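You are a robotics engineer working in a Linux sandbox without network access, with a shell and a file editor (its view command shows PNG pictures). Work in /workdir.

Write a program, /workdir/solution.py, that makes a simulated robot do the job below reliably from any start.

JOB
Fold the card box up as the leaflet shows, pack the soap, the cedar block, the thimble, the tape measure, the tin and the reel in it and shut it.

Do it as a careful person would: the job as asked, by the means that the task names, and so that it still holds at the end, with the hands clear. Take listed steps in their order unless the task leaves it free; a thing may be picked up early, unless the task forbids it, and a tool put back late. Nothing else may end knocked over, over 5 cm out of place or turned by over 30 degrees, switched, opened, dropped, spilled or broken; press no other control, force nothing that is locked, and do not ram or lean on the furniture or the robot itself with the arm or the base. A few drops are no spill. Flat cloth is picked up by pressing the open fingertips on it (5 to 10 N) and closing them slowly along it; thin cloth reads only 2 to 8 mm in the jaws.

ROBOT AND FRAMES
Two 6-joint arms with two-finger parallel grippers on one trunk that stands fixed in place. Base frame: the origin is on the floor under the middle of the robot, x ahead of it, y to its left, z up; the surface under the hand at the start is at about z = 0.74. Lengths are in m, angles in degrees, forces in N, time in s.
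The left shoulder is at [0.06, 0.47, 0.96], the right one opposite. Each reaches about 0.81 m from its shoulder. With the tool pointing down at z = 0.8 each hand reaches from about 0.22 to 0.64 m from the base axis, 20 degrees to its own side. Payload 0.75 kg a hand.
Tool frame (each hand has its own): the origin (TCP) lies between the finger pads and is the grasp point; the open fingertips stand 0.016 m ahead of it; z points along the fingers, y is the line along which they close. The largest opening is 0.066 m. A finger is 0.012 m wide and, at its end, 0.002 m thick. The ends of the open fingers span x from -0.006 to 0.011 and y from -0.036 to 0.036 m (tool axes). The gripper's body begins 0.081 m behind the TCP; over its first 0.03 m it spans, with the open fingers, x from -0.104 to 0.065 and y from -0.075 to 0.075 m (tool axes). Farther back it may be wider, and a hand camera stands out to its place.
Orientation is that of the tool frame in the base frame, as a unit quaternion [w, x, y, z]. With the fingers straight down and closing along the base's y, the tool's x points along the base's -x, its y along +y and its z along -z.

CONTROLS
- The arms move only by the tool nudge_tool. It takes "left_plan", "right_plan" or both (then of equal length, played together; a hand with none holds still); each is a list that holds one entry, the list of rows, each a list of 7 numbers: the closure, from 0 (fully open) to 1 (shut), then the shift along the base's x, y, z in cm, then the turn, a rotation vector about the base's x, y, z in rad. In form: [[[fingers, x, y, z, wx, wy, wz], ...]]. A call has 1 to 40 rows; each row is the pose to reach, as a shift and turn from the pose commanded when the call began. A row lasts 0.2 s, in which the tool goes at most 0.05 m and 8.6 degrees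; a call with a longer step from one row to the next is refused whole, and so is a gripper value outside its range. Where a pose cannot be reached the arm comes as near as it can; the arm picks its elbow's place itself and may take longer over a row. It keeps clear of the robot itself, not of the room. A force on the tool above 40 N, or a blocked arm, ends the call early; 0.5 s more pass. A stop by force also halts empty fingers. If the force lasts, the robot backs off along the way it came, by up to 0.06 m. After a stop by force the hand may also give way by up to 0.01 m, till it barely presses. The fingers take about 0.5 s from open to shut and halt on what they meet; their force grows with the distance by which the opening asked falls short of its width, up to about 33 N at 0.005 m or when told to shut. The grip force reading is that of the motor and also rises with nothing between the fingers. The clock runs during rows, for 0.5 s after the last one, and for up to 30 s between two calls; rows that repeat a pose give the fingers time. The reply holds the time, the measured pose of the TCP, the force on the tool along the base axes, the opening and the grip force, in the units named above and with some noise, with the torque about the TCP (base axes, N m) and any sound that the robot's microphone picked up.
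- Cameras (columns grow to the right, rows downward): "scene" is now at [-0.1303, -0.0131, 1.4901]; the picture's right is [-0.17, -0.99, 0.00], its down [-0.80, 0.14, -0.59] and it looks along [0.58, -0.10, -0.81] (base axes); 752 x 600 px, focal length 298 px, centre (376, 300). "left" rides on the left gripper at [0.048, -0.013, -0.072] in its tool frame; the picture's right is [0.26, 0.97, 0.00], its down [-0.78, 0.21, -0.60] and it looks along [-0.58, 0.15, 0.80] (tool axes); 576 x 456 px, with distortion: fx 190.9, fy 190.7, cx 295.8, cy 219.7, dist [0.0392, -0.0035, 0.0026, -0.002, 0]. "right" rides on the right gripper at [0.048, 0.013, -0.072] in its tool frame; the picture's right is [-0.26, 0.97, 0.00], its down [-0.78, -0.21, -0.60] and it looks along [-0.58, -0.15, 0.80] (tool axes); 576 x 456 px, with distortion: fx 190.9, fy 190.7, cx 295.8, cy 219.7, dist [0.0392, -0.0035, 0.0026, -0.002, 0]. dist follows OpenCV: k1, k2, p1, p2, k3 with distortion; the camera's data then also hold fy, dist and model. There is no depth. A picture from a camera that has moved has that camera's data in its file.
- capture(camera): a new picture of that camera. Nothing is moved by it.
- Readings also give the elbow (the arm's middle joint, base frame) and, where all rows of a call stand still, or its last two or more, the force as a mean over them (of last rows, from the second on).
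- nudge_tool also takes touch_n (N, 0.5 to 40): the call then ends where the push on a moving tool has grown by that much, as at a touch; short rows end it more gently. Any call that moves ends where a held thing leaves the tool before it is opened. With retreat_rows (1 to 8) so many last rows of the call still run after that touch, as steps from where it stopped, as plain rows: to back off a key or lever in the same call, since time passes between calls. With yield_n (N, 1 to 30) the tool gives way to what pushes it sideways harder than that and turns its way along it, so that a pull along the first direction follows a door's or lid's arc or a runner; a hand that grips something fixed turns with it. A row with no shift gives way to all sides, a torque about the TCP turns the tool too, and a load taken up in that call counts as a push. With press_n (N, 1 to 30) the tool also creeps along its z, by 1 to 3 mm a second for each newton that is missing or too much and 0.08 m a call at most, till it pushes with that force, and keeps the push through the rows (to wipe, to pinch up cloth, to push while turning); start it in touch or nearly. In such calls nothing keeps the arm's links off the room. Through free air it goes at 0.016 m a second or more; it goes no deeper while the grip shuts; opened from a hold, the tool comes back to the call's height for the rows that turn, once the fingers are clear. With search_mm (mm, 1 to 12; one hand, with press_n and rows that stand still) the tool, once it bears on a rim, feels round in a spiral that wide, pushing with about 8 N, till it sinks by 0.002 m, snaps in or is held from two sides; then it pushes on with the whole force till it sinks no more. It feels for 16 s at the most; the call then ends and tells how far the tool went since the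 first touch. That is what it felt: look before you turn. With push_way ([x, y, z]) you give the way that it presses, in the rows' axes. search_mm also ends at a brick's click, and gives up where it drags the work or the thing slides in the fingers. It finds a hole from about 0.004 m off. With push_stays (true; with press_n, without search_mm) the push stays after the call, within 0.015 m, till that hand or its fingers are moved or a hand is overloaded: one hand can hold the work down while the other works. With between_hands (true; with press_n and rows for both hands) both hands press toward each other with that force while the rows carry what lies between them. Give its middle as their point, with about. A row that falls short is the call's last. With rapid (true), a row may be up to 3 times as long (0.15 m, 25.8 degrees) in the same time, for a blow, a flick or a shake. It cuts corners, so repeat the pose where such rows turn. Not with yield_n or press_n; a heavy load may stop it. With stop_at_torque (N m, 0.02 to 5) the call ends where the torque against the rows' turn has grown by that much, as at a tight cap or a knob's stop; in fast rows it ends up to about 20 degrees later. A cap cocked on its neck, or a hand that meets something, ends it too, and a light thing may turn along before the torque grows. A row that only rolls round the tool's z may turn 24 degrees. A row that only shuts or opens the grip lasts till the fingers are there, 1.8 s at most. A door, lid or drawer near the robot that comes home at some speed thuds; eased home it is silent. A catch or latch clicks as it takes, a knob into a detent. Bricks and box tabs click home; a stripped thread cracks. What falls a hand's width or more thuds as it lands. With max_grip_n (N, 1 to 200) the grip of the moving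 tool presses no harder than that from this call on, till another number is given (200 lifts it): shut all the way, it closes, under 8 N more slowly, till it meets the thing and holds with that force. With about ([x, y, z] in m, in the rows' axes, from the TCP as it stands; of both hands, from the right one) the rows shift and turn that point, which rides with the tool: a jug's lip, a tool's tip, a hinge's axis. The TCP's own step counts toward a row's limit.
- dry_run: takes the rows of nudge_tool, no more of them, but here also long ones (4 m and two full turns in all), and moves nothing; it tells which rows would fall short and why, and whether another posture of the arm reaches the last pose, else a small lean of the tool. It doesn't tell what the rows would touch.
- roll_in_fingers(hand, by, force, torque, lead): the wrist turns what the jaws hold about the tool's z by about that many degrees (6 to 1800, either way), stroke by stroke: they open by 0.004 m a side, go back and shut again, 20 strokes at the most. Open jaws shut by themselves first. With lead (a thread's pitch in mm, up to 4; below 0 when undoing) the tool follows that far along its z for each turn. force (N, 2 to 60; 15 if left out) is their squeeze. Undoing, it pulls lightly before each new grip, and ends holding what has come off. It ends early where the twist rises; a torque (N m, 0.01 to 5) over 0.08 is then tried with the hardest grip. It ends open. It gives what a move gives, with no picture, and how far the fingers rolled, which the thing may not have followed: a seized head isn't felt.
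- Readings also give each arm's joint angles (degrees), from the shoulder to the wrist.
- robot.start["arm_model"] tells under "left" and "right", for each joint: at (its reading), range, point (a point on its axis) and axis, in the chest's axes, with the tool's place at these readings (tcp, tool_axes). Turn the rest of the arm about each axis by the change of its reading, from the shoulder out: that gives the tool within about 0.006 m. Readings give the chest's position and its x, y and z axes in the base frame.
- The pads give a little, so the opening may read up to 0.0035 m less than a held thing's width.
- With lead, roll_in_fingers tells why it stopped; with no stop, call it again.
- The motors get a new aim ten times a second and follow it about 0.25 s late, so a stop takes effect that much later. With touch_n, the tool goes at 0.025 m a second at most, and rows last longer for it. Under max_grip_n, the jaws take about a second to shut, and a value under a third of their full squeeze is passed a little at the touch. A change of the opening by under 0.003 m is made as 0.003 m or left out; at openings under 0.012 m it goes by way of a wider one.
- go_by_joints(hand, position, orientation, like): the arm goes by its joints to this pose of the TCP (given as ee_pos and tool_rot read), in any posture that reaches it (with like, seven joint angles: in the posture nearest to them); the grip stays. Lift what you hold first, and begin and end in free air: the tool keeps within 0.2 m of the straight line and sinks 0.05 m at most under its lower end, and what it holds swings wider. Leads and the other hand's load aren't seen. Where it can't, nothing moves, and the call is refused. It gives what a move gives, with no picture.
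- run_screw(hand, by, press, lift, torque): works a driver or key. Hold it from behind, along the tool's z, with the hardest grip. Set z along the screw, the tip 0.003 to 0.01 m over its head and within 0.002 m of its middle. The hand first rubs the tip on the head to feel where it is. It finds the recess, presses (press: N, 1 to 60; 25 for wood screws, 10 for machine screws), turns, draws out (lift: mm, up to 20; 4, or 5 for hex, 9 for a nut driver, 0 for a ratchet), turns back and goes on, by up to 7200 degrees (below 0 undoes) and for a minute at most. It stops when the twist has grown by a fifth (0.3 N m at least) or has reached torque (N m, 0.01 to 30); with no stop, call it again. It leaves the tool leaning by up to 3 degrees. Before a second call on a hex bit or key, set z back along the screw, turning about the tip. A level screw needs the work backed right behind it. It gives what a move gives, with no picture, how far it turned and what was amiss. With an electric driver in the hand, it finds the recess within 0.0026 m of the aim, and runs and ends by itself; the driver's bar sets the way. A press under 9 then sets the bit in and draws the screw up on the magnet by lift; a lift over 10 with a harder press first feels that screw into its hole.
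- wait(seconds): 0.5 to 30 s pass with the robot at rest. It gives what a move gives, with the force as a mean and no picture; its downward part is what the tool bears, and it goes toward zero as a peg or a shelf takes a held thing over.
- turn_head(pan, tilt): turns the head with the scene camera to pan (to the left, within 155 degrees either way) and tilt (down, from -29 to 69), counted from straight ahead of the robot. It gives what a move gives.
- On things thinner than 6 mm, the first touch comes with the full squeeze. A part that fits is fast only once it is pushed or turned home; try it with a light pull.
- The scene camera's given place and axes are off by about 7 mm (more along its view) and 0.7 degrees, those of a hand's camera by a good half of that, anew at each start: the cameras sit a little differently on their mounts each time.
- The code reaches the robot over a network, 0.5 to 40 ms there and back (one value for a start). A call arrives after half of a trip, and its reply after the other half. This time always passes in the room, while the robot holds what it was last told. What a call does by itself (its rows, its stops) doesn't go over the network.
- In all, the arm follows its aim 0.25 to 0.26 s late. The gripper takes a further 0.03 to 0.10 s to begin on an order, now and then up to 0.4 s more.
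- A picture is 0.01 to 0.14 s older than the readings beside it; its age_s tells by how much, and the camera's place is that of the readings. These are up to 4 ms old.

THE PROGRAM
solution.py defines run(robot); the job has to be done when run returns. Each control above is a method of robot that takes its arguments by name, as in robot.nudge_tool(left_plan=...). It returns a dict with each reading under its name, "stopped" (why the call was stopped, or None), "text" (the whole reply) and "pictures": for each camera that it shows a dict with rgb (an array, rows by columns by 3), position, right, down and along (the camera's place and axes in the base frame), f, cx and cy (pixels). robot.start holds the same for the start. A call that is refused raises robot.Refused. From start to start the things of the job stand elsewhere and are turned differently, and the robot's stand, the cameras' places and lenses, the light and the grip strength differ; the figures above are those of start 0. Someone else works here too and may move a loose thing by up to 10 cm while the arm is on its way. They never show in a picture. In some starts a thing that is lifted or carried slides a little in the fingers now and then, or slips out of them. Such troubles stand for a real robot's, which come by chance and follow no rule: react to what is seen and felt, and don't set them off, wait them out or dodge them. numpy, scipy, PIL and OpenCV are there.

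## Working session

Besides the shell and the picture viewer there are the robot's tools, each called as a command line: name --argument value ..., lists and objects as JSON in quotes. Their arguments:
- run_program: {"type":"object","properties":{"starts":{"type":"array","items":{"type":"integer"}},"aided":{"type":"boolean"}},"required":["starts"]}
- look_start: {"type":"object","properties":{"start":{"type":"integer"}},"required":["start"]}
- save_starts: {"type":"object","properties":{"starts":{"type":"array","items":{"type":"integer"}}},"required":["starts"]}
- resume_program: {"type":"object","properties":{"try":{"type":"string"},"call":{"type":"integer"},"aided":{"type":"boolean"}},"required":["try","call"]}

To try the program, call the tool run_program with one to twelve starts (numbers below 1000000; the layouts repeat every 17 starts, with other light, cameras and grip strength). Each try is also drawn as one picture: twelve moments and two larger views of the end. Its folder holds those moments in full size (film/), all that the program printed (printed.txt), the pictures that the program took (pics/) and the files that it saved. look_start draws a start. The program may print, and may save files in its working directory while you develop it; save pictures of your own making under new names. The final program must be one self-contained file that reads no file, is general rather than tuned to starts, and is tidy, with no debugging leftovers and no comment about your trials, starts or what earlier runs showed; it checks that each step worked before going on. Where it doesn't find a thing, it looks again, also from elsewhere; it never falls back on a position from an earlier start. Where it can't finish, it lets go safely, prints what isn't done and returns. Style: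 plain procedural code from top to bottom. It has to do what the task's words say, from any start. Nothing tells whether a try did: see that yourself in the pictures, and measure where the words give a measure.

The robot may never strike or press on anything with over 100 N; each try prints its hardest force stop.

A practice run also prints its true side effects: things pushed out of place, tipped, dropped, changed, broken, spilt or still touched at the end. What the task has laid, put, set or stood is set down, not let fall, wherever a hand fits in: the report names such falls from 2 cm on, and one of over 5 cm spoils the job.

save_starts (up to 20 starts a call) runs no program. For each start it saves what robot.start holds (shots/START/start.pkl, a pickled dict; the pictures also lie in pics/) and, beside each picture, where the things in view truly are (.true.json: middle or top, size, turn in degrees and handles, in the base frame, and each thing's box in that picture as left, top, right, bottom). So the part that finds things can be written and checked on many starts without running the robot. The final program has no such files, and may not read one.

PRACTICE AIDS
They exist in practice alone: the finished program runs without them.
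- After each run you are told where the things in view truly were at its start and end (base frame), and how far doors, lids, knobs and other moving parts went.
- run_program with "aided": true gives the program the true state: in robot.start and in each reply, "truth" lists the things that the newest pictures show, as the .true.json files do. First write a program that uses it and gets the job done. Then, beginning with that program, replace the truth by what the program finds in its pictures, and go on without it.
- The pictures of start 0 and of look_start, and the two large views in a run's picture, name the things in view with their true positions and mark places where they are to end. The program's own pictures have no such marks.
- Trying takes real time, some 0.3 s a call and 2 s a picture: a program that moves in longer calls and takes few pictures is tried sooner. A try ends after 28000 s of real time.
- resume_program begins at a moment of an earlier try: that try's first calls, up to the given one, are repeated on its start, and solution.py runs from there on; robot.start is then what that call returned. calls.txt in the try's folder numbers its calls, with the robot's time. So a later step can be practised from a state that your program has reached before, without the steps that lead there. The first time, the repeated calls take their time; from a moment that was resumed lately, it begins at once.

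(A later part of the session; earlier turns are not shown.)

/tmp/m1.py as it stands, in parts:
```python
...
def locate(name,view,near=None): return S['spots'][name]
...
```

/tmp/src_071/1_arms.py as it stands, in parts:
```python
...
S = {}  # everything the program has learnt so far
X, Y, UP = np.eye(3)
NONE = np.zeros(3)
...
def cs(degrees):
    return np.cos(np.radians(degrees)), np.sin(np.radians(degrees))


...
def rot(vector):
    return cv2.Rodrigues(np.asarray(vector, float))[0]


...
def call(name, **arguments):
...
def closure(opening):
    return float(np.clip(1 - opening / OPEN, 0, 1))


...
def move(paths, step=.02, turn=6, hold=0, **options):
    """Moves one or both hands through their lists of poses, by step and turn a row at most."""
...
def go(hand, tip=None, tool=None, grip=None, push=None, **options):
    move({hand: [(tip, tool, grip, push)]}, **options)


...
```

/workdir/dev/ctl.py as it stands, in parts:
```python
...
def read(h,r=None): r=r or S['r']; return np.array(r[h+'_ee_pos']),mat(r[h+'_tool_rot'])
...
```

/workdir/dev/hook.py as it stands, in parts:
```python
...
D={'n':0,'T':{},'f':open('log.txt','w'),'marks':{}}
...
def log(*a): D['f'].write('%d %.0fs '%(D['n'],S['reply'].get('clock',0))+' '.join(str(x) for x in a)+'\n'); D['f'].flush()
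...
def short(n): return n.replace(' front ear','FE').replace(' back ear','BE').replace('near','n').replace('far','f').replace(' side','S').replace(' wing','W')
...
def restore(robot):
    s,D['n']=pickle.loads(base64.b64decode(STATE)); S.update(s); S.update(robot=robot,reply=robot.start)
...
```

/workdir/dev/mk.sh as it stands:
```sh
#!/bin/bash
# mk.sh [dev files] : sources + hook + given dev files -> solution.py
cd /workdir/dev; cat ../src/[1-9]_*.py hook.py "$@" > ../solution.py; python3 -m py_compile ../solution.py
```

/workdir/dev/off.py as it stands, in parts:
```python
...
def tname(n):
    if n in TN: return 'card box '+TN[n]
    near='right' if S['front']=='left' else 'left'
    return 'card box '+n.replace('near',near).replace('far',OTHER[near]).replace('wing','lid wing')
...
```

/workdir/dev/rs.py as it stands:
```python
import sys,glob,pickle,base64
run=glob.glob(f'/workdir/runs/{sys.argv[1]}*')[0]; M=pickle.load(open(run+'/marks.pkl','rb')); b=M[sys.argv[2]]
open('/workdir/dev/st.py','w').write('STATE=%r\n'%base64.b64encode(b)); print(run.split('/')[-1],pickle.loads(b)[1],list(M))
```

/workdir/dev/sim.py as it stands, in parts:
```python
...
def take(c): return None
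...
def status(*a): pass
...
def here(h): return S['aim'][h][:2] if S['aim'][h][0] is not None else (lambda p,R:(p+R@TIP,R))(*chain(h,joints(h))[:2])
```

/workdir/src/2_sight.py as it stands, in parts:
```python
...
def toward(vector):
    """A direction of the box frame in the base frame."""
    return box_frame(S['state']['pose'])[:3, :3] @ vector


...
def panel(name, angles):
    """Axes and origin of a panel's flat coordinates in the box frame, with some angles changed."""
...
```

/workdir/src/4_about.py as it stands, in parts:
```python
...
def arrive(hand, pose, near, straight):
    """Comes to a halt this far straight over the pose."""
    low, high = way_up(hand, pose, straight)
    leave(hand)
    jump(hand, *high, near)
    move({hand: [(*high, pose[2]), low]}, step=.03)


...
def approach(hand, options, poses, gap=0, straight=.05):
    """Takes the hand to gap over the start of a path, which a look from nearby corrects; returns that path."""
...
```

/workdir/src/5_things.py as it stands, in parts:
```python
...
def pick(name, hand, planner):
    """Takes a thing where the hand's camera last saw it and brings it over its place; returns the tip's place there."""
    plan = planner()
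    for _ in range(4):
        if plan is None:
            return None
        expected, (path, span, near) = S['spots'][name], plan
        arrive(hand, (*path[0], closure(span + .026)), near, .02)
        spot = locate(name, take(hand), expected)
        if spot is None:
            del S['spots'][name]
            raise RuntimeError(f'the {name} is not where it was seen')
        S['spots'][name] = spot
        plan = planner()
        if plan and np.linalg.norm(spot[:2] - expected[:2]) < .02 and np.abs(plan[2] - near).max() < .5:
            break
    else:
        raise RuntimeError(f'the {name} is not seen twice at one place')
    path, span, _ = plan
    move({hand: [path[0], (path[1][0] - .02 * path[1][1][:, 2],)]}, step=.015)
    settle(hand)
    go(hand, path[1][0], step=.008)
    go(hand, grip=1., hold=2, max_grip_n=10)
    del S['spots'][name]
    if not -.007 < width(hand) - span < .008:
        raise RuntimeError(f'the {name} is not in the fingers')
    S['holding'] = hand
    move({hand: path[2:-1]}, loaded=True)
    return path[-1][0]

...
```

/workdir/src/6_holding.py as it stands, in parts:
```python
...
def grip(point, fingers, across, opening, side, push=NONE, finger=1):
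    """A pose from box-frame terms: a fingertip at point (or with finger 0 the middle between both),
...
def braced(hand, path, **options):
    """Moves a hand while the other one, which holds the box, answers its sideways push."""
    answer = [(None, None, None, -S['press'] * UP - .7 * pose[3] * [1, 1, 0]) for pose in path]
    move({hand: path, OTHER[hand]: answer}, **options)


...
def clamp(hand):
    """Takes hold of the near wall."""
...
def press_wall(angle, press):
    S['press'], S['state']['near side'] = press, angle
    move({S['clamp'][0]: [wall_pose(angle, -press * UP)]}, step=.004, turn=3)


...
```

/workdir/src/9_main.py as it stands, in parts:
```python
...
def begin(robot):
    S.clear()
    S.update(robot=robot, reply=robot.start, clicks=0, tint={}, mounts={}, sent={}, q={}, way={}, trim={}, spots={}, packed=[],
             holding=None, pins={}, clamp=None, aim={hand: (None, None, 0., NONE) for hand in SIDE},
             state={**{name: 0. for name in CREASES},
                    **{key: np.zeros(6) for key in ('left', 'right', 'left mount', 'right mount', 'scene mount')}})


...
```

```bash
cd /workdir; python3 - <<'E'
p='src/5_things.py'; s=open(p).read()
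a=s.index("    plan = planner()\n    for _ in range(4):"); b=s.index("    move({hand: [path[0], (path[1][0] - .02")
s=s[:a]+'''    plan = planner()
    for attempt in range(4):
        if plan is None:
            return None
        expected, (path, span, near) = S['spots'].pop(name), plan
        arrive(hand, (*path[0], closure(span + .026)), near, .02)
        spot = locate(name, take(hand), expected)
        if spot is None:
            raise RuntimeError(f'the {name} is not where it was seen')
        S['spots'][name], shift = spot, (spot - expected) * [1, 1, 0]
        if attempt and np.linalg.norm(shift) < .005:
            path = [(tip + shift * (i < 3), tool) for i, (tip, tool) in enumerate(path)]
            break
        plan = planner()
        if plan and np.linalg.norm(shift) < .02 and np.abs(plan[2] - near).max() < .5:
            path, span, _ = plan
            break
    else:
        raise RuntimeError(f'the {name} is not seen twice at one place')
'''+s[b:]
open(p,'w').write(s)
E
python3 dev/rs.py 072_start0 front
cat > dev/e.py <<'E'
ALL=['front','top','inner','near side','far side','near front ear','far front ear']
def snap(tag,cams=None):
    n=D['n']
    for c in cams or ('scene',S['lid']): call('capture',camera=c)
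    o=[]
    for k in ALL:
        t=D['T'].get(tname(k)); o.append('%s %s'%(short(k),'%.0f'%t['now'] if t and t['n']>n else '?'))
    b=D['T']['card box']; log(tag,' '.join(o),'box %.4f %.4f %.4f'%tuple(b['centre']),b['tilt'],'clk',S['clicks']); status(S['front'])
def run(robot):
    begin(robot); restore(robot); hand=S['front']
    try:
        def pose(front, top, inner, radius, slope, opening, push, gap=0):
            axes, origin = panel('inner', {'front': front, 'top': top, 'inner': inner})
            point, (c, s) = axes @ [0, -.1365 - radius, -gap] + origin, cs(slope)
            if opening is None:
                opening, push = max(.004, (point[1] + .083) / s), 4 * Y + axes[2, 2] * push * UP
            else:
                push = axes[:, 2] * push
            return grip(point, Y * c - UP * s, -Y * s - UP * c, opening, X, push)
        def poses(slope):
            front, top, inner = (S['state'][name] for name in ('front', 'top', 'inner'))
            lead, start = [pose(front, top + inner, 0, .033, slope, .06, 0, .018)], 5
            lead += [pose(a, top + inner, 0, .033, slope, .06, 2) for a in np.linspace(front, 90, 5)]
            lead += [pose(90, a, 5, .033, np.interp(a, [20, 85], [slope, 60]), .06, 6) for a in np.linspace(top + inner, 85, 10)]
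            return lead + [pose(90, 90, a, .033, np.interp(a, [0, 80], [60, 90]), None, 7) for a in np.linspace(start, 90, 18)]
        clamp(S['lid']); press_wall(92, 10); path = approach(hand, (40, 46), poses, 0, .04); snap('start')
        for a,b in((0,6),(6,10),(10,13),(13,16),(16,19),(19,22),(22,25),(25,28),(28,31),(31,34)):
            braced(hand,path[a:b],step=.006,max_grip_n=25); snap('p%d'%b)
        go(hand,grip=1.,hold=5); snap('squeezed',('scene','left','right'))
        tip,tool=here(hand)
        go(hand,tip,rot(np.radians(12)*np.cross(toward(Y),UP))@tool,push=NONE,hold=3,max_grip_n=200); snap('rolled back',('scene','left','right'))
    except Exception: log(traceback.format_exc()[-300:])
E
dev/mk.sh st.py e.py
```

```text
072_start0 396 ['clear', 'near', 'far', 'ears', 'front']
```

resume_program --try "072_start0" --call 396 --aided true

```text
start 0: the program ran to its end; ended at 682 s after 50 calls; force stops 0; side effects: care box front is still touched; care box inner is still touched; care box right side is still touched; picture: runs/073_start0/film.png
truly, at the start (base frame, m): card box middle [0.425, 0.047, 0.741], turned 144.0 degrees; soap middle [0.531, 0.334, 0.75], turned 32.0 degrees; card box inside top [0.424, 0.046, 0.743], turned 144.0 degrees; cedar block middle [0.473, -0.372, 0.749], turned -135.0 degrees; thimble middle [0.721, -0.424, 0.751], turned 57.0 degrees; tape measure middle [0.518, -0.258, 0.748], turned 41.0 degrees; tin middle [0.446, 0.262, 0.749], turned 106.0 degrees; reel middle [0.571, 0.256, 0.752], turned 67.0 degrees; drum head middle [0.368, -0.855, 0.749], turned -90.0 degrees; card box right side middle [0.328, 0.118, 0.741], turned to 0.0 degrees (shut 90.0, open 0.0); drum shell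 middle [0.565, -0.82, 0.802], turned -90.0 degrees; card box right front ear middle [0.392, 0.205, 0.741], turned to -0.0 degrees (shut 90.0, open 0.0); card box right back ear middle [0.266, 0.034, 0.741], turned to 0.0 degrees (shut 90.0, open 0.0); card box front wall middle [0.488, 0.132, 0.741], turned to -0.0 degrees (shut 90.0, open 0.0); card box wall top middle [0.504, 0.154, 0.741], turned to -0.0 degrees (shut 90.0, open 0.0); card box inner wall middle [0.52, 0.176, 0.741], turned to -0.0 degrees (shut 90.0, open 0.0)
truly, at the end (base frame, m): card box middle [0.423, 0.014, 0.741], turned 178.0 degrees; soap middle [0.531, 0.405, 0.75], turned -180.0 degrees; card box inside top [0.423, 0.013, 0.743], turned 178.0 degrees; cedar block middle [0.473, -0.372, 0.749], turned -135.0 degrees; thimble middle [0.721, -0.424, 0.751], turned 57.0 degrees; tin middle [0.367, 0.404, 0.749], turned 106.0 degrees; reel middle [0.445, 0.405, 0.752], turned 102.0 degrees; card box wall top middle [0.426, 0.093, 0.79], turned to 77.5 degrees (shut 90.0, open 0.0); card box front wall middle [0.426, 0.096, 0.766], turned to 88.8 degrees (shut 90.0, open 0.0); card box inner wall middle [0.426, 0.085, 0.768], turned to 91.3 degrees (shut 90.0, open 0.0); card box right side middle [0.328, 0.018, 0.766], turned to 91.6 degrees (shut 90.0, open 0.0); card box right back ear middle [0.352, -0.062, 0.765], turned to 87.6 degrees (shut 90.0, open 0.0); card box left side middle [0.52, 0.011, 0.766], turned to 89.3 degrees (shut 90.0, open 0.0); card box back wall middle [0.42, -0.091, 0.741], turned to 0.0 degrees (shut 90.0, open 0.0); card box left back ear middle [0.49, -0.068, 0.766], turned to 86.8 degrees (shut 90.0, open 0.0); card box right lid wing middle [0.305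, -0.191, 0.742], turned to 0.3 degrees (shut 90.0, open 0.0)
truly, parts that move: card box right side turns from 90 (shut) to 0 (open) degrees: 0 at the start, 0 to 136.6 on the way, 91.6 at the end; card box right front ear turns from 90 (shut) to 0 (open) degrees: -0 at the start, -4.3 to 146.2 on the way, 89.6 at the end; card box right back ear turns from 90 (shut) to 0 (open) degrees: 0 at the start, -4.3 to 147.4 on the way, 87.6 at the end; card box front wall turns from 90 (shut) to 0 (open) degrees: -0 at the start, -0 to 90.9 on the way, 88.8 at the end; card box wall top turns from 90 (shut) to 0 (open) degrees: -0 at the start, -2.1 to 97.8 on the way, 77.5 at the end; card box inner wall turns from 90 (shut) to 0 (open) degrees: -0 at the start, -0 to 91.3 on the way, 91.3 at the end; card box back wall turns from 90 (shut) to 0 (open) degrees: -0 at the start, -0 to 0.6 on the way, 0 at the end; card box left front ear turns from 90 (shut) to 0 (open) degrees: -0 at the start, -2.7 to 147.1 on the way, 89.6 at the end
```

```bash
cd /workdir; cut -c1-150 runs/073_start0/log.txt; ls runs/073_start0/dv | tr '\n' ' '
```

```text
397 654s    chose run 40
401 658s look l 0.90 0.417 0.017 -0.9 err -6 -2 0.1 | 
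404 659s start front 51 top 1 inner 7 nS 92 fS ? nFE 88 fFE 88 box 0.4230 0.0190 0.7410 0 clk 0
404 659s     l tip [  -0.3 -168.    41.8] err [-0.3 -0.7  0. ] F [ 2. -1.  0.] w 0.0603
407 663s p6 front 90 top 4 inner 9 nS 92 fS ? nFE 90 fFE 91 box 0.4230 0.0190 0.7410 0 clk 0
407 663s     l tip [  0.5 -93.   66.8] err [0.5 1.3 0.8] F [ 2. -3.  1.] w 0.0601
410 664s p10 front 91 top 21 inner 20 nS 91 fS ? nFE 98 fFE 96 box 0.4230 0.0180 0.7410 0 clk 0
410 664s     l tip [  2.  -74.   61.8] err [2.  4.1 2. ] F [ 2. -3.  3.] w 0.0603
413 666s p13 front 91 top 43 inner 20 nS 91 fS ? nFE 98 fFE 104 box 0.4230 0.0180 0.7410 0 clk 0
413 666s     l tip [  2.2 -65.1  52. ] err [2.2 4.7 2.3] F [ 2. -1.  6.] w 0.0606
416 667s p16 front 89 top 69 inner 20 nS 91 fS 85 nFE 90 fFE 108 box 0.4230 0.0180 0.7410 0 clk 0
416 667s     l tip [  2.3 -63.2  38.3] err [2.3 4.3 1.7] F [2. 1. 5.] w 0.0608
419 668s p19 front 90 top 82 inner 19 nS 91 fS 91 nFE 90 fFE 108 box 0.4230 0.0170 0.7410 0 clk 0
419 668s     l tip [  2.6 -59.   34.3] err [2.6 3.6 1.2] F [ 1. -4.  8.] w 0.0455
420 670s    ! stopped in row 3 (left hand): the held thing left the tool; the commanded pose is now the measured one
424 672s p22 front 88 top 75 inner 46 nS 92 fS 87 nFE 90 fFE 91 box 0.4230 0.0160 0.7410 0 clk 0
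424 672s     l tip [  4.  -59.9  27.6] err [ 4.   4.2 -0.3] F [ 1. -4.  5.] w 0.0403
425 674s    ! stopped in row 3 (left hand): the held thing left the tool; the commanded pose is now the measured one
429 675s p25 front 90 top 83 inner 50 nS 92 fS 89 nFE 90 fFE 93 box 0.4230 0.0150 0.7410 0 clk 0
429 675s     l tip [  3.5 -61.7  24.8] err [3.5 4.8 1.4] F [ 1. -4.  6.] w 0.033
432 676s p28 front 90 top 92 inner 52 nS 92 fS 90 nFE 90 fFE 93 box 0.4230 0.0150 0.7410 0 clk 0
432 676s     l tip [  3.  -64.2  22.7] err [3.  5.6 2.7] F [ 3. -5.  5.] w 0.027
435 677s p31 front 90 top 98 inner 59 nS 92 fS 90 nFE 90 fFE 91 box 0.4230 0.0150 0.7410 0 clk 0
435 677s     l tip [  2.5 -67.2  22. ] err [2.5 6.6 4.3] F [ 4. -6.  5.] w 0.0198
438 678s p34 front 90 top 98 inner 59 nS 92 fS 90 nFE 90 fFE 90 box 0.4230 0.0150 0.7410 0 clk 0
438 678s     l tip [  2.6 -67.3  22.2] err [ 2.6 10.7  5.7] F [-1.  2.  2.] w 0.0192
442 680s squeezed front 90 top 98 inner 60 nS 92 fS 90 nFE 90 fFE 90 box 0.4230 0.0150 0.7410 0 clk 0
442 680s     l tip [  2.6 -67.6  22.3] err [ 2.6 10.4  5.8] F [-2.  2.  1.] w 0.0192
446 682s rolled back front 89 top 78 inner 91 nS 92 fS 89 nFE ? fFE ? box 0.4230 0.0140 0.7410 0 clk 0
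446 682s     l tip [  2.3 -70.4  23.8] err [-0.3 -2.8  1.5] F [-0. -1.  3.] w 0.0138
0400.pkl 0401.pkl 0403.pkl 0404.pkl 0406.pkl 0407.pkl 0409.pkl 0410.pkl 0412.pkl 0413.pkl 0415.pkl 0416.pkl 0418.pkl 0419.pkl 0423.pkl 0424.pkl 0428.pkl 0429.pkl 0431.pkl 0432.pkl 0434.pkl 0435.pkl 0437.pkl 0438.pkl 0440.pkl 0441.pkl 0442.pkl 0444.pkl 0445.pkl 0446.pkl 
```

```bash
cd /workdir; wc -l src/*.py dev/*.py | tail -40
```

```text
   153 dev/ctl.py
    10 dev/dvv.py
    32 dev/e.py
    16 dev/e1.py
    18 dev/e2.py
    20 dev/e3.py
    25 dev/e4.py
    23 dev/e5.py
    15 dev/e6.py
    25 dev/e7.py
    32 dev/e8.py
    46 dev/e9.py
    21 dev/fing.py
    44 dev/fing2.py
   152 dev/fold.py
    57 dev/hook.py
    13 dev/kin.py
    18 dev/kinlib.py
    66 dev/lib0.py
    92 dev/lid.py
    28 dev/lookt.py
    13 dev/m1.py
    27 dev/m2.py
    45 dev/mock.py
    14 dev/model.py
    38 dev/off.py
    19 dev/pn.py
    13 dev/pv.py
    14 dev/pw.py
    36 dev/rect.py
    24 dev/region.py
     3 dev/rs.py
    23 dev/sag.py
    19 dev/seat.py
    17 dev/sheet.py
    33 dev/sim.py
     1 dev/st.py
    13 dev/top.py
    18 dev/x.py
  3031 total
```

```bash
cd /workdir; cat src/1_arms.py src/6_holding.py
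```

```text
"""Folds the card box as its leaflet shows, packs the six things and shuts the lid.

Box frame: origin in the middle of the floor, x toward the robot ("near"), y toward
the lid, z up.  The "front" hand works at the front wall, the "lid" hand at the lid.
"""
import re

import cv2
import numpy as np
from scipy.ndimage import gaussian_filter1d
from scipy.spatial.transform import Rotation

S = {}  # everything the program has learnt so far
X, Y, UP = np.eye(3)
NONE = np.zeros(3)
TABLE = 0.74
SIDE = {'left': 1, 'right': -1}
OTHER = {'left': 'right', 'right': 'left'}
OPEN = 0.066
TIP = np.array([0.003, 0, 0.016])
BODY = np.array([[x, y, z] for x in (-.104, .065) for y in (-.075, .075) for z in (-.097, -.127)])
LIMITS = np.radians([[-175, 175], [-104, 70], [2, 178], [-175, 175], [-105, 126], [-175, 175]])
FRICTION = np.radians([.30, .62, .47, .19, .14, .26])
STIFFNESS = np.array([80, 290, 245, 28, 70, 15.])


# ---------------------------------------------------------------- geometry

def unit(v):
    return np.asarray(v, float) / np.linalg.norm(v, axis=-1, keepdims=True)


def cs(degrees):
    return np.cos(np.radians(degrees)), np.sin(np.radians(degrees))


def wrap(angle):
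    return (angle + np.pi) % (2 * np.pi) - np.pi


def rot(vector):
    return cv2.Rodrigues(np.asarray(vector, float))[0]


def rotvec(matrix):
    return Rotation.from_matrix(matrix).as_rotvec()


def frame(z, x):
    """Tool axes with the fingers along z and the camera's side toward x."""
    z = unit(z)
    x = unit(x - z * np.dot(x, z))
    return np.column_stack([x, np.cross(z, x), z])


def chain(hand, q):
    """TCP, tool axes, joint places and joint axes of an arm at the joint angles q."""
    s = SIDE[hand]
    waist = rot(-s * q[0] * UP)
    fore = waist @ rot((q[1] + q[2]) * Y)
    rolled = fore @ rot(-s * q[3] * UP)
    tool = rolled @ rot(q[4] * Y) @ rot(-s * q[5] * UP)
    shoulder = np.array([.06, .47 * s, .96])
    elbow = shoulder + waist @ rot(q[1] * Y) @ [.05955, 0, .3]
    wrist = elbow + .3 * fore[:, 2]
    places = np.array([shoulder, shoulder, elbow, wrist, wrist, wrist])
    axes = np.array([-s * UP, waist[:, 1], waist[:, 1], -s * fore[:, 2], rolled[:, 1], -s * tool[:, 2]])
    return wrist + .1998 * tool[:, 2], tool, places, axes


def inverse(hand, tip, tool, near):
    """Joint angles that put the fingertips at tip, with the wrist posture of near."""
    s = SIDE[hand]
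    wrist = tip - tool @ TIP - .1998 * tool[:, 2] - [.06, .47 * s, .96]
    upper, lean, span = np.hypot(.05955, .3), np.arctan2(.05955, .3), np.linalg.norm(wrist)
    if not .1 < span < upper + .3:
        return None
    q0 = -s * np.arctan2(wrist[1], wrist[0])
    q1 = np.arccos(wrist[2] / span) - np.arccos((upper**2 + span**2 - .09) / (2 * upper * span)) - lean
    q2 = np.arccos((span**2 - upper**2 - .09) / (.6 * upper)) + lean
    m = (rot(-s * q0 * UP) @ rot((q1 + q2) * Y)).T @ tool
    q = np.array([q0, q1, q2, -s * np.arctan2(m[1, 2], m[0, 2]), np.arccos(np.clip(m[2, 2], -1, 1)),
                  -s * np.arctan2(m[2, 1], -m[2, 0])])
    if abs(wrap(q[3] - near[3])) > np.pi / 2:
        q[3:] = wrap(q[3] + np.pi), -q[4], wrap(q[5] + np.pi)
    return q


# ---------------------------------------------------------------- arms
# A pose is (fingertip, tool axes, closure, push); None keeps a value.  The soft joints
# are commanded beyond the pose by their sag, their friction and the wanted push.

def call(name, **arguments):
    try:
        reply = getattr(S['robot'], name)(**arguments)
    except S['robot'].Refused as refusal:
        raise RuntimeError(f'{name} refused: {refusal}')
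    if 'left_ee_pos' in reply:
        S['reply'] = reply
    S['clicks'] += sum(line.count('click') for line in reply['text'].split('\n') if line.startswith('heard'))
    return reply


def reading(hand):
    w, x, y, z = S['reply'][hand + '_tool_rot']
    return np.array(S['reply'][hand + '_ee_pos']), Rotation.from_quat([x, y, z, w]).as_matrix()


def joints(hand):
    coarse = np.radians(np.delete(S['reply'][hand + '_joint angles'], 2))
    tcp, tool = reading(hand)
    fine = inverse(hand, tcp + tool @ TIP, tool, coarse)
    return coarse if fine is None or np.abs(fine - coarse).max() > .01 else fine


def here(hand):
    tcp, tool = chain(hand, joints(hand) + S['state'][hand])[:2]
    return tcp + tool @ TIP, tool


def width(hand):
    return S['reply'][hand + '_grip_width']


def closure(opening):
    return float(np.clip(1 - opening / OPEN, 0, 1))


def solve(hand, tip, tool, near):
    q = inverse(hand, tip, tool, near)
    if q is None:
        raise RuntimeError(f'the {hand} hand cannot reach {np.round(tip, 3)}')
    return q - S['state'][hand]


def command(hand, q, push):
    tcp, tool, places, axes = chain(hand, q)
    wrist_load = axes @ np.cross(UP, tool[:, 2])
    upper, fore = np.sin(q[1] + .196), np.sin(q[1] + q[2])
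    sag = np.radians([0, .88 * upper + .62 * fore, .6 * fore, 0, 0, 0] + wrist_load * [0, .17, .1, .48, .28, 0])
    load = np.cross(axes, tcp + tool @ TIP - places) @ push / STIFFNESS
    aim = q - sag + load + FRICTION * S['way'][hand] + S['trim'][hand]
    if np.any(aim < LIMITS[:, 0] + .02) or np.any(aim > LIMITS[:, 1] - .02):
        raise RuntimeError(f'a joint of the {hand} arm is at its end')
    return aim


def drive(hand, aim):
    tcp, tool = chain(hand, aim)[:2]
    x, y, z, w = Rotation.from_matrix(tool).as_quat().tolist()
    reply = call('go_by_joints', hand=hand, position=tcp.tolist(), orientation=[w, x, y, z],
                 like=np.degrees(np.insert(aim, 2, 0)).tolist())
    S['sent'][hand] = aim
    return reply


def jump(hand, tip, tool, near=np.zeros(6)):
    """Goes through free air by the joints."""
    q = solve(hand, tip, tool, near)
    S['way'][hand], S['trim'][hand] = np.zeros(6), np.zeros(6)
    reply = drive(hand, command(hand, q, NONE))
    if reply['stopped']:
        resume(hand)
        raise RuntimeError(reply['stopped'])
    S['q'][hand], S['aim'][hand] = q, (tip, tool, S['aim'][hand][2], NONE)


def resume(hand):
    """Takes the place where the hand has come to rest as its aim."""
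    S['q'][hand], S['way'][hand], S['trim'][hand] = joints(hand), np.zeros(6), np.zeros(6)
    S['aim'][hand] = *here(hand), S['aim'][hand][2], NONE
    S['sent'][hand] = joints(hand)
    drive(hand, command(hand, S['q'][hand], NONE))


def play(rows, loaded=False, **options):
    """Plays rows of (joint command, closure); with loaded, losing the held thing is an error."""
    done = 0
    while done < len(next(iter(rows.values()))):
        plans = {}
        for hand in rows:
            tcp, tool = chain(hand, S['sent'][hand])[:2]
            plan = []
            for aim, grip in rows[hand][done:done + 40]:
                place, axes = chain(hand, aim)[:2]
                plan.append([float(grip), *(100 * (place - tcp)).tolist(), *rotvec(axes @ tool.T).tolist()])
            plans[hand + '_plan'], S['sent'][hand] = [plan], aim
        reply = call('nudge_tool', **plans, **options)
        stop = reply['stopped'] or ''
        if 'left the tool' in stop and not loaded:
            done += int(re.search(r'row (\d+)', stop).group(1))
            for hand in rows:
                drive(hand, rows[hand][done - 1][0])
        elif stop or 'out of reach' in reply['text']:
            for hand in rows:
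                resume(hand)
            raise RuntimeError(stop or 'a hand fell short of its way')
        else:
            done += 40


def move(paths, step=.02, turn=6, hold=0, **options):
    """Moves one or both hands through their lists of poses, by step and turn a row at most."""
    rows = {hand: [] for hand in paths}
    aims, q = dict(S['aim']), dict(S['q'])
    for i in range(max(map(len, paths.values()))):
        goals, count = {}, 1
        for hand, path in paths.items():
            pose = (*path[min(i, len(path) - 1)], None, None, None)
            old = aims[hand]
            new = goals[hand] = tuple(a if b is None else b for a, b in zip(old, pose))
            count = max(count, np.linalg.norm(new[0] - old[0]) / step, np.linalg.norm(new[3] - old[3]) / 4,
                        np.degrees(np.linalg.norm(rotvec(new[1] @ old[1].T))) / turn)
        for hand, new in goals.items():
            old = aims[hand]
            twist = rotvec(new[1] @ old[1].T)
            for t in np.linspace(0, 1, int(count - 1e-6) + 2)[1:]:
                tip, grip, push = (old[k] + t * (new[k] - old[k]) for k in (0, 2, 3))
                last, q[hand] = q[hand], solve(hand, tip, rot(t * twist) @ old[1], q[hand])
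                S['way'][hand] = np.clip(S['way'][hand] + (q[hand] - last) / .002, -1, 1)
                rows[hand].append((command(hand, q[hand], push), grip))
            aims[hand] = new
    S['aim'], S['q'] = aims, q
    play({hand: path + path[-1:] * hold for hand, path in rows.items()}, **options)


def go(hand, tip=None, tool=None, grip=None, push=None, **options):
    move({hand: [(tip, tool, grip, push)]}, **options)


def settle(hand, within=.0015):
    """Works off what the joints' friction has left between the hand and its aim."""
    for _ in range(4):
        if np.linalg.norm(here(hand)[0] - S['aim'][hand][0]) < within:
            break
        error = S['q'][hand] - joints(hand)
        off = np.abs(error) > np.radians([.08, .08, .1, .3, .25, .6])
        back = off & (error * S['way'][hand] < np.abs(error) / 2)
        S['way'][hand] = np.where(back, np.sign(error), S['way'][hand])
        S['trim'][hand] = np.clip(S['trim'][hand] + error * (off & ~back), -FRICTION, FRICTION)
        play({hand: [(command(hand, S['q'][hand], S['aim'][hand][3]), S['aim'][hand][2])]})
    S['trim'][hand] = S['trim'][hand] / 2


# ---------------------------------------------------------------- holding and shifting the box

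# from where along the box's y a hand's camera measures each kind of crease
VANTAGES = {'side': -.13, 'front ear': -.13, 'back ear': .13, 'front': -.17, 'back': .28, 'wing': .28, 'flap': .28}


def grip(point, fingers, across, opening, side, push=NONE, finger=1):
    """A pose from box-frame terms: a fingertip at point (or with finger 0 the middle between both),
    the other one further along across, the camera toward side."""
    fingers = unit(fingers)
    jaws = unit(across - fingers * (across @ fingers))
    x = np.cross(jaws, fingers)
    tool = frame(toward(fingers), toward(x * np.sign(x @ side)))
    return at(*(point + finger * jaws * opening / 2)), tool, closure(opening), toward(push)


def inward(hand):
    """The way from a hand's side to the middle of the box."""
    return Y if hand == S['front'] else -Y


def watch(*creases):
    """Measures creases, with a hand's camera over the first of them."""
    first = creases[0] if creases else 'front'
    y = VANTAGES[first.removeprefix('near ').removeprefix('far ')]
    x = CREASES[first][1][0] if first.endswith('side') else 0
    hand = S['lid'] if y > 0 else S['front']
    leave(hand)
    jump(hand, at(x, y, max(.13, clear_height() + .04 * (y > .2))), frame(-UP, toward(-inward(hand))))
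    go(hand, grip=.9)
    look([hand], creases)


def is_at(goal):
    return np.all(np.abs(S['state']['pose'] - goal) < [.007, .015, 3])


def pin(hand, distance, tilts, opening, press):
    """Presses the fingertips on the flat card, this far from the middle of the floor."""
    def poses(tilt):
        c, s = cs(tilt)
        tool = frame(np.array([0, -SIDE[hand] * s, -c]), SIDE[hand] * Y)
        return [(at(*((CARD + .005 * s) * UP - distance * inward(hand))), tool, closure(opening))]

    if S['pins'].get(hand) != distance:
        let_go(hand)
        pose, = approach(hand, tilts, poses, .006, .07)
        go(hand, pose[0], push=-press * UP, step=.003)
        S['pins'][hand], S['press'] = distance, press


def let_go(hand):
    if S['clamp'] and S['clamp'][0] == hand:
        go(hand, push=NONE)
        go(hand, grip=.55, hold=2)
        S['clamp'] = None
    S['pins'].pop(hand, None)
    leave(hand, .07)


def slide(goal):
    """Slides the card under both hands' fingertips to the goal."""
    for _ in range(4):
        if is_at(goal):
            break
        for hand, distance in ((S['front'], .11), (S['lid'], .17)):
            pin(hand, distance, (25, 15, 35, 45), .007, 7)
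        start, paths = S['state']['pose'], {}
        for hand in SIDE:
            point = np.linalg.solve(box_frame(start), [*S['aim'][hand][0], 1])
            tips = [box_frame(start + t * (goal - start))[:3] @ point for t in np.linspace(0, 1, 7)]
            pull = 2 * unit(tips[-1] - tips[0]) - 7 * UP
            paths[hand] = [(tip, None, None, pull) for tip in tips[1:]] + [(None, None, None, -7 * UP)]
        move(paths, step=.01)
        S['state']['pose'] = np.array(goal, float)
        look(SIDE)


def hold_floor(hand):
    let_go(OTHER[hand])
    pin(hand, .06, (40, 30, 50, 20), .04, 18)


def braced(hand, path, **options):
    """Moves a hand while the other one, which holds the box, answers its sideways push."""
    answer = [(None, None, None, -S['press'] * UP - .7 * pose[3] * [1, 1, 0]) for pose in path]
    move({hand: path, OTHER[hand]: answer}, **options)


def wall_pose(angle, push=NONE, lift=0, opening=0):
    """The pose of the hand that clamps the near wall; lift tips the card up at the other hand's end."""
    hand, tilt = S['clamp']
    way = inward(hand)
    y, reach = (-.03, -.18) if hand == S['front'] else (.015, .3)
    axes, origin = panel('near side', {'near side': angle})
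    pivot = np.array([.0965, reach, 0])
    tipped = rot(np.cross(way, UP) * 2 * lift) @ rot(3 * lift * Y)
    point = tipped @ (axes @ [.118, y, CARD / 2] + origin - pivot) + pivot
    fingers = way * cs(tilt)[1] - axes[:, 0] * cs(tilt)[0]
    return grip(point, tipped @ fingers, tipped @ axes[:, 2], opening, -way, push, 0)


def clamp(hand):
    """Takes hold of the near wall."""
    def poses(tilt):
        S['clamp'] = hand, tilt
        return [wall_pose(max(78, S['state']['near side']), opening=.036), wall_pose(92)]

    if not S['clamp'] or S['clamp'][0] != hand:
        for either in SIDE:
            let_go(either)
        stand_back(OTHER[hand])
        approach(hand, (35, 30, 40, 25, 45, 20), poses, 0, .07)
        go(hand, grip=1., hold=4, max_grip_n=25)
        if not .001 < width(hand) < .006:
            raise RuntimeError('the near wall is not in the fingers')
        S['state']['near side'] = max(78, S['state']['near side'])


def press_wall(angle, press):
    S['press'], S['state']['near side'] = press, angle
    move({S['clamp'][0]: [wall_pose(angle, -press * UP)]}, step=.004, turn=3)


def tow(x, y, turn):
    """Takes the box by its near wall to this pose, or as near as the table's edge lets it, and presses it down."""
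    hand, goal = S['front'], np.array([max(x, S['edge'] + .11), y, turn])
    clamp(hand)
    for _ in range(3):
        start, path = S['state']['pose'], []
        for t in np.linspace(0, 1, 7):
            S['state']['pose'] = start + t * (goal - start)
            path.append(wall_pose(90, .5 * UP))
        S['state']['pose'] = start
        move({hand: path}, step=.012)
        settle(hand)
        S['state']['pose'] = goal
        look([hand])
        if is_at(goal):
            break
    press_wall(90, 12)


def present(options, poses, straight):
    """Tows the box to where the lid hand can follow a path, and takes that hand to the path's start."""
    def workable(pose):
        actual, S['state']['pose'] = S['state']['pose'], pose
        able = (posture(S['front'], [wall_pose(90)], S['q'][S['front']][3:4]) is not None
                and any(reachable(S['lid'], options, poses, straight)))
        S['state']['pose'] = actual
        return able

    clamp(S['front'])
    goals = (np.array([max(x, S['edge'] + .11), y, turn]) for x in (.42, .39, .45) for y in (.015, -.03, .06)
             for turn in (-20, -26, -13, -6, 2, -32, 9))
    goals = (goal for goal in goals if workable(goal + [.003, 0, 1.5]) and workable(goal - [.003, 0, 1.5]))
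    while not workable(S['state']['pose']):
        goal = next(goals, None)
        if goal is None:
            raise RuntimeError('the lid is out of reach wherever the box stands')
        tow(*goal)
    press_wall(90, 12)
    return approach(S['lid'], options, poses, 0, straight)
```

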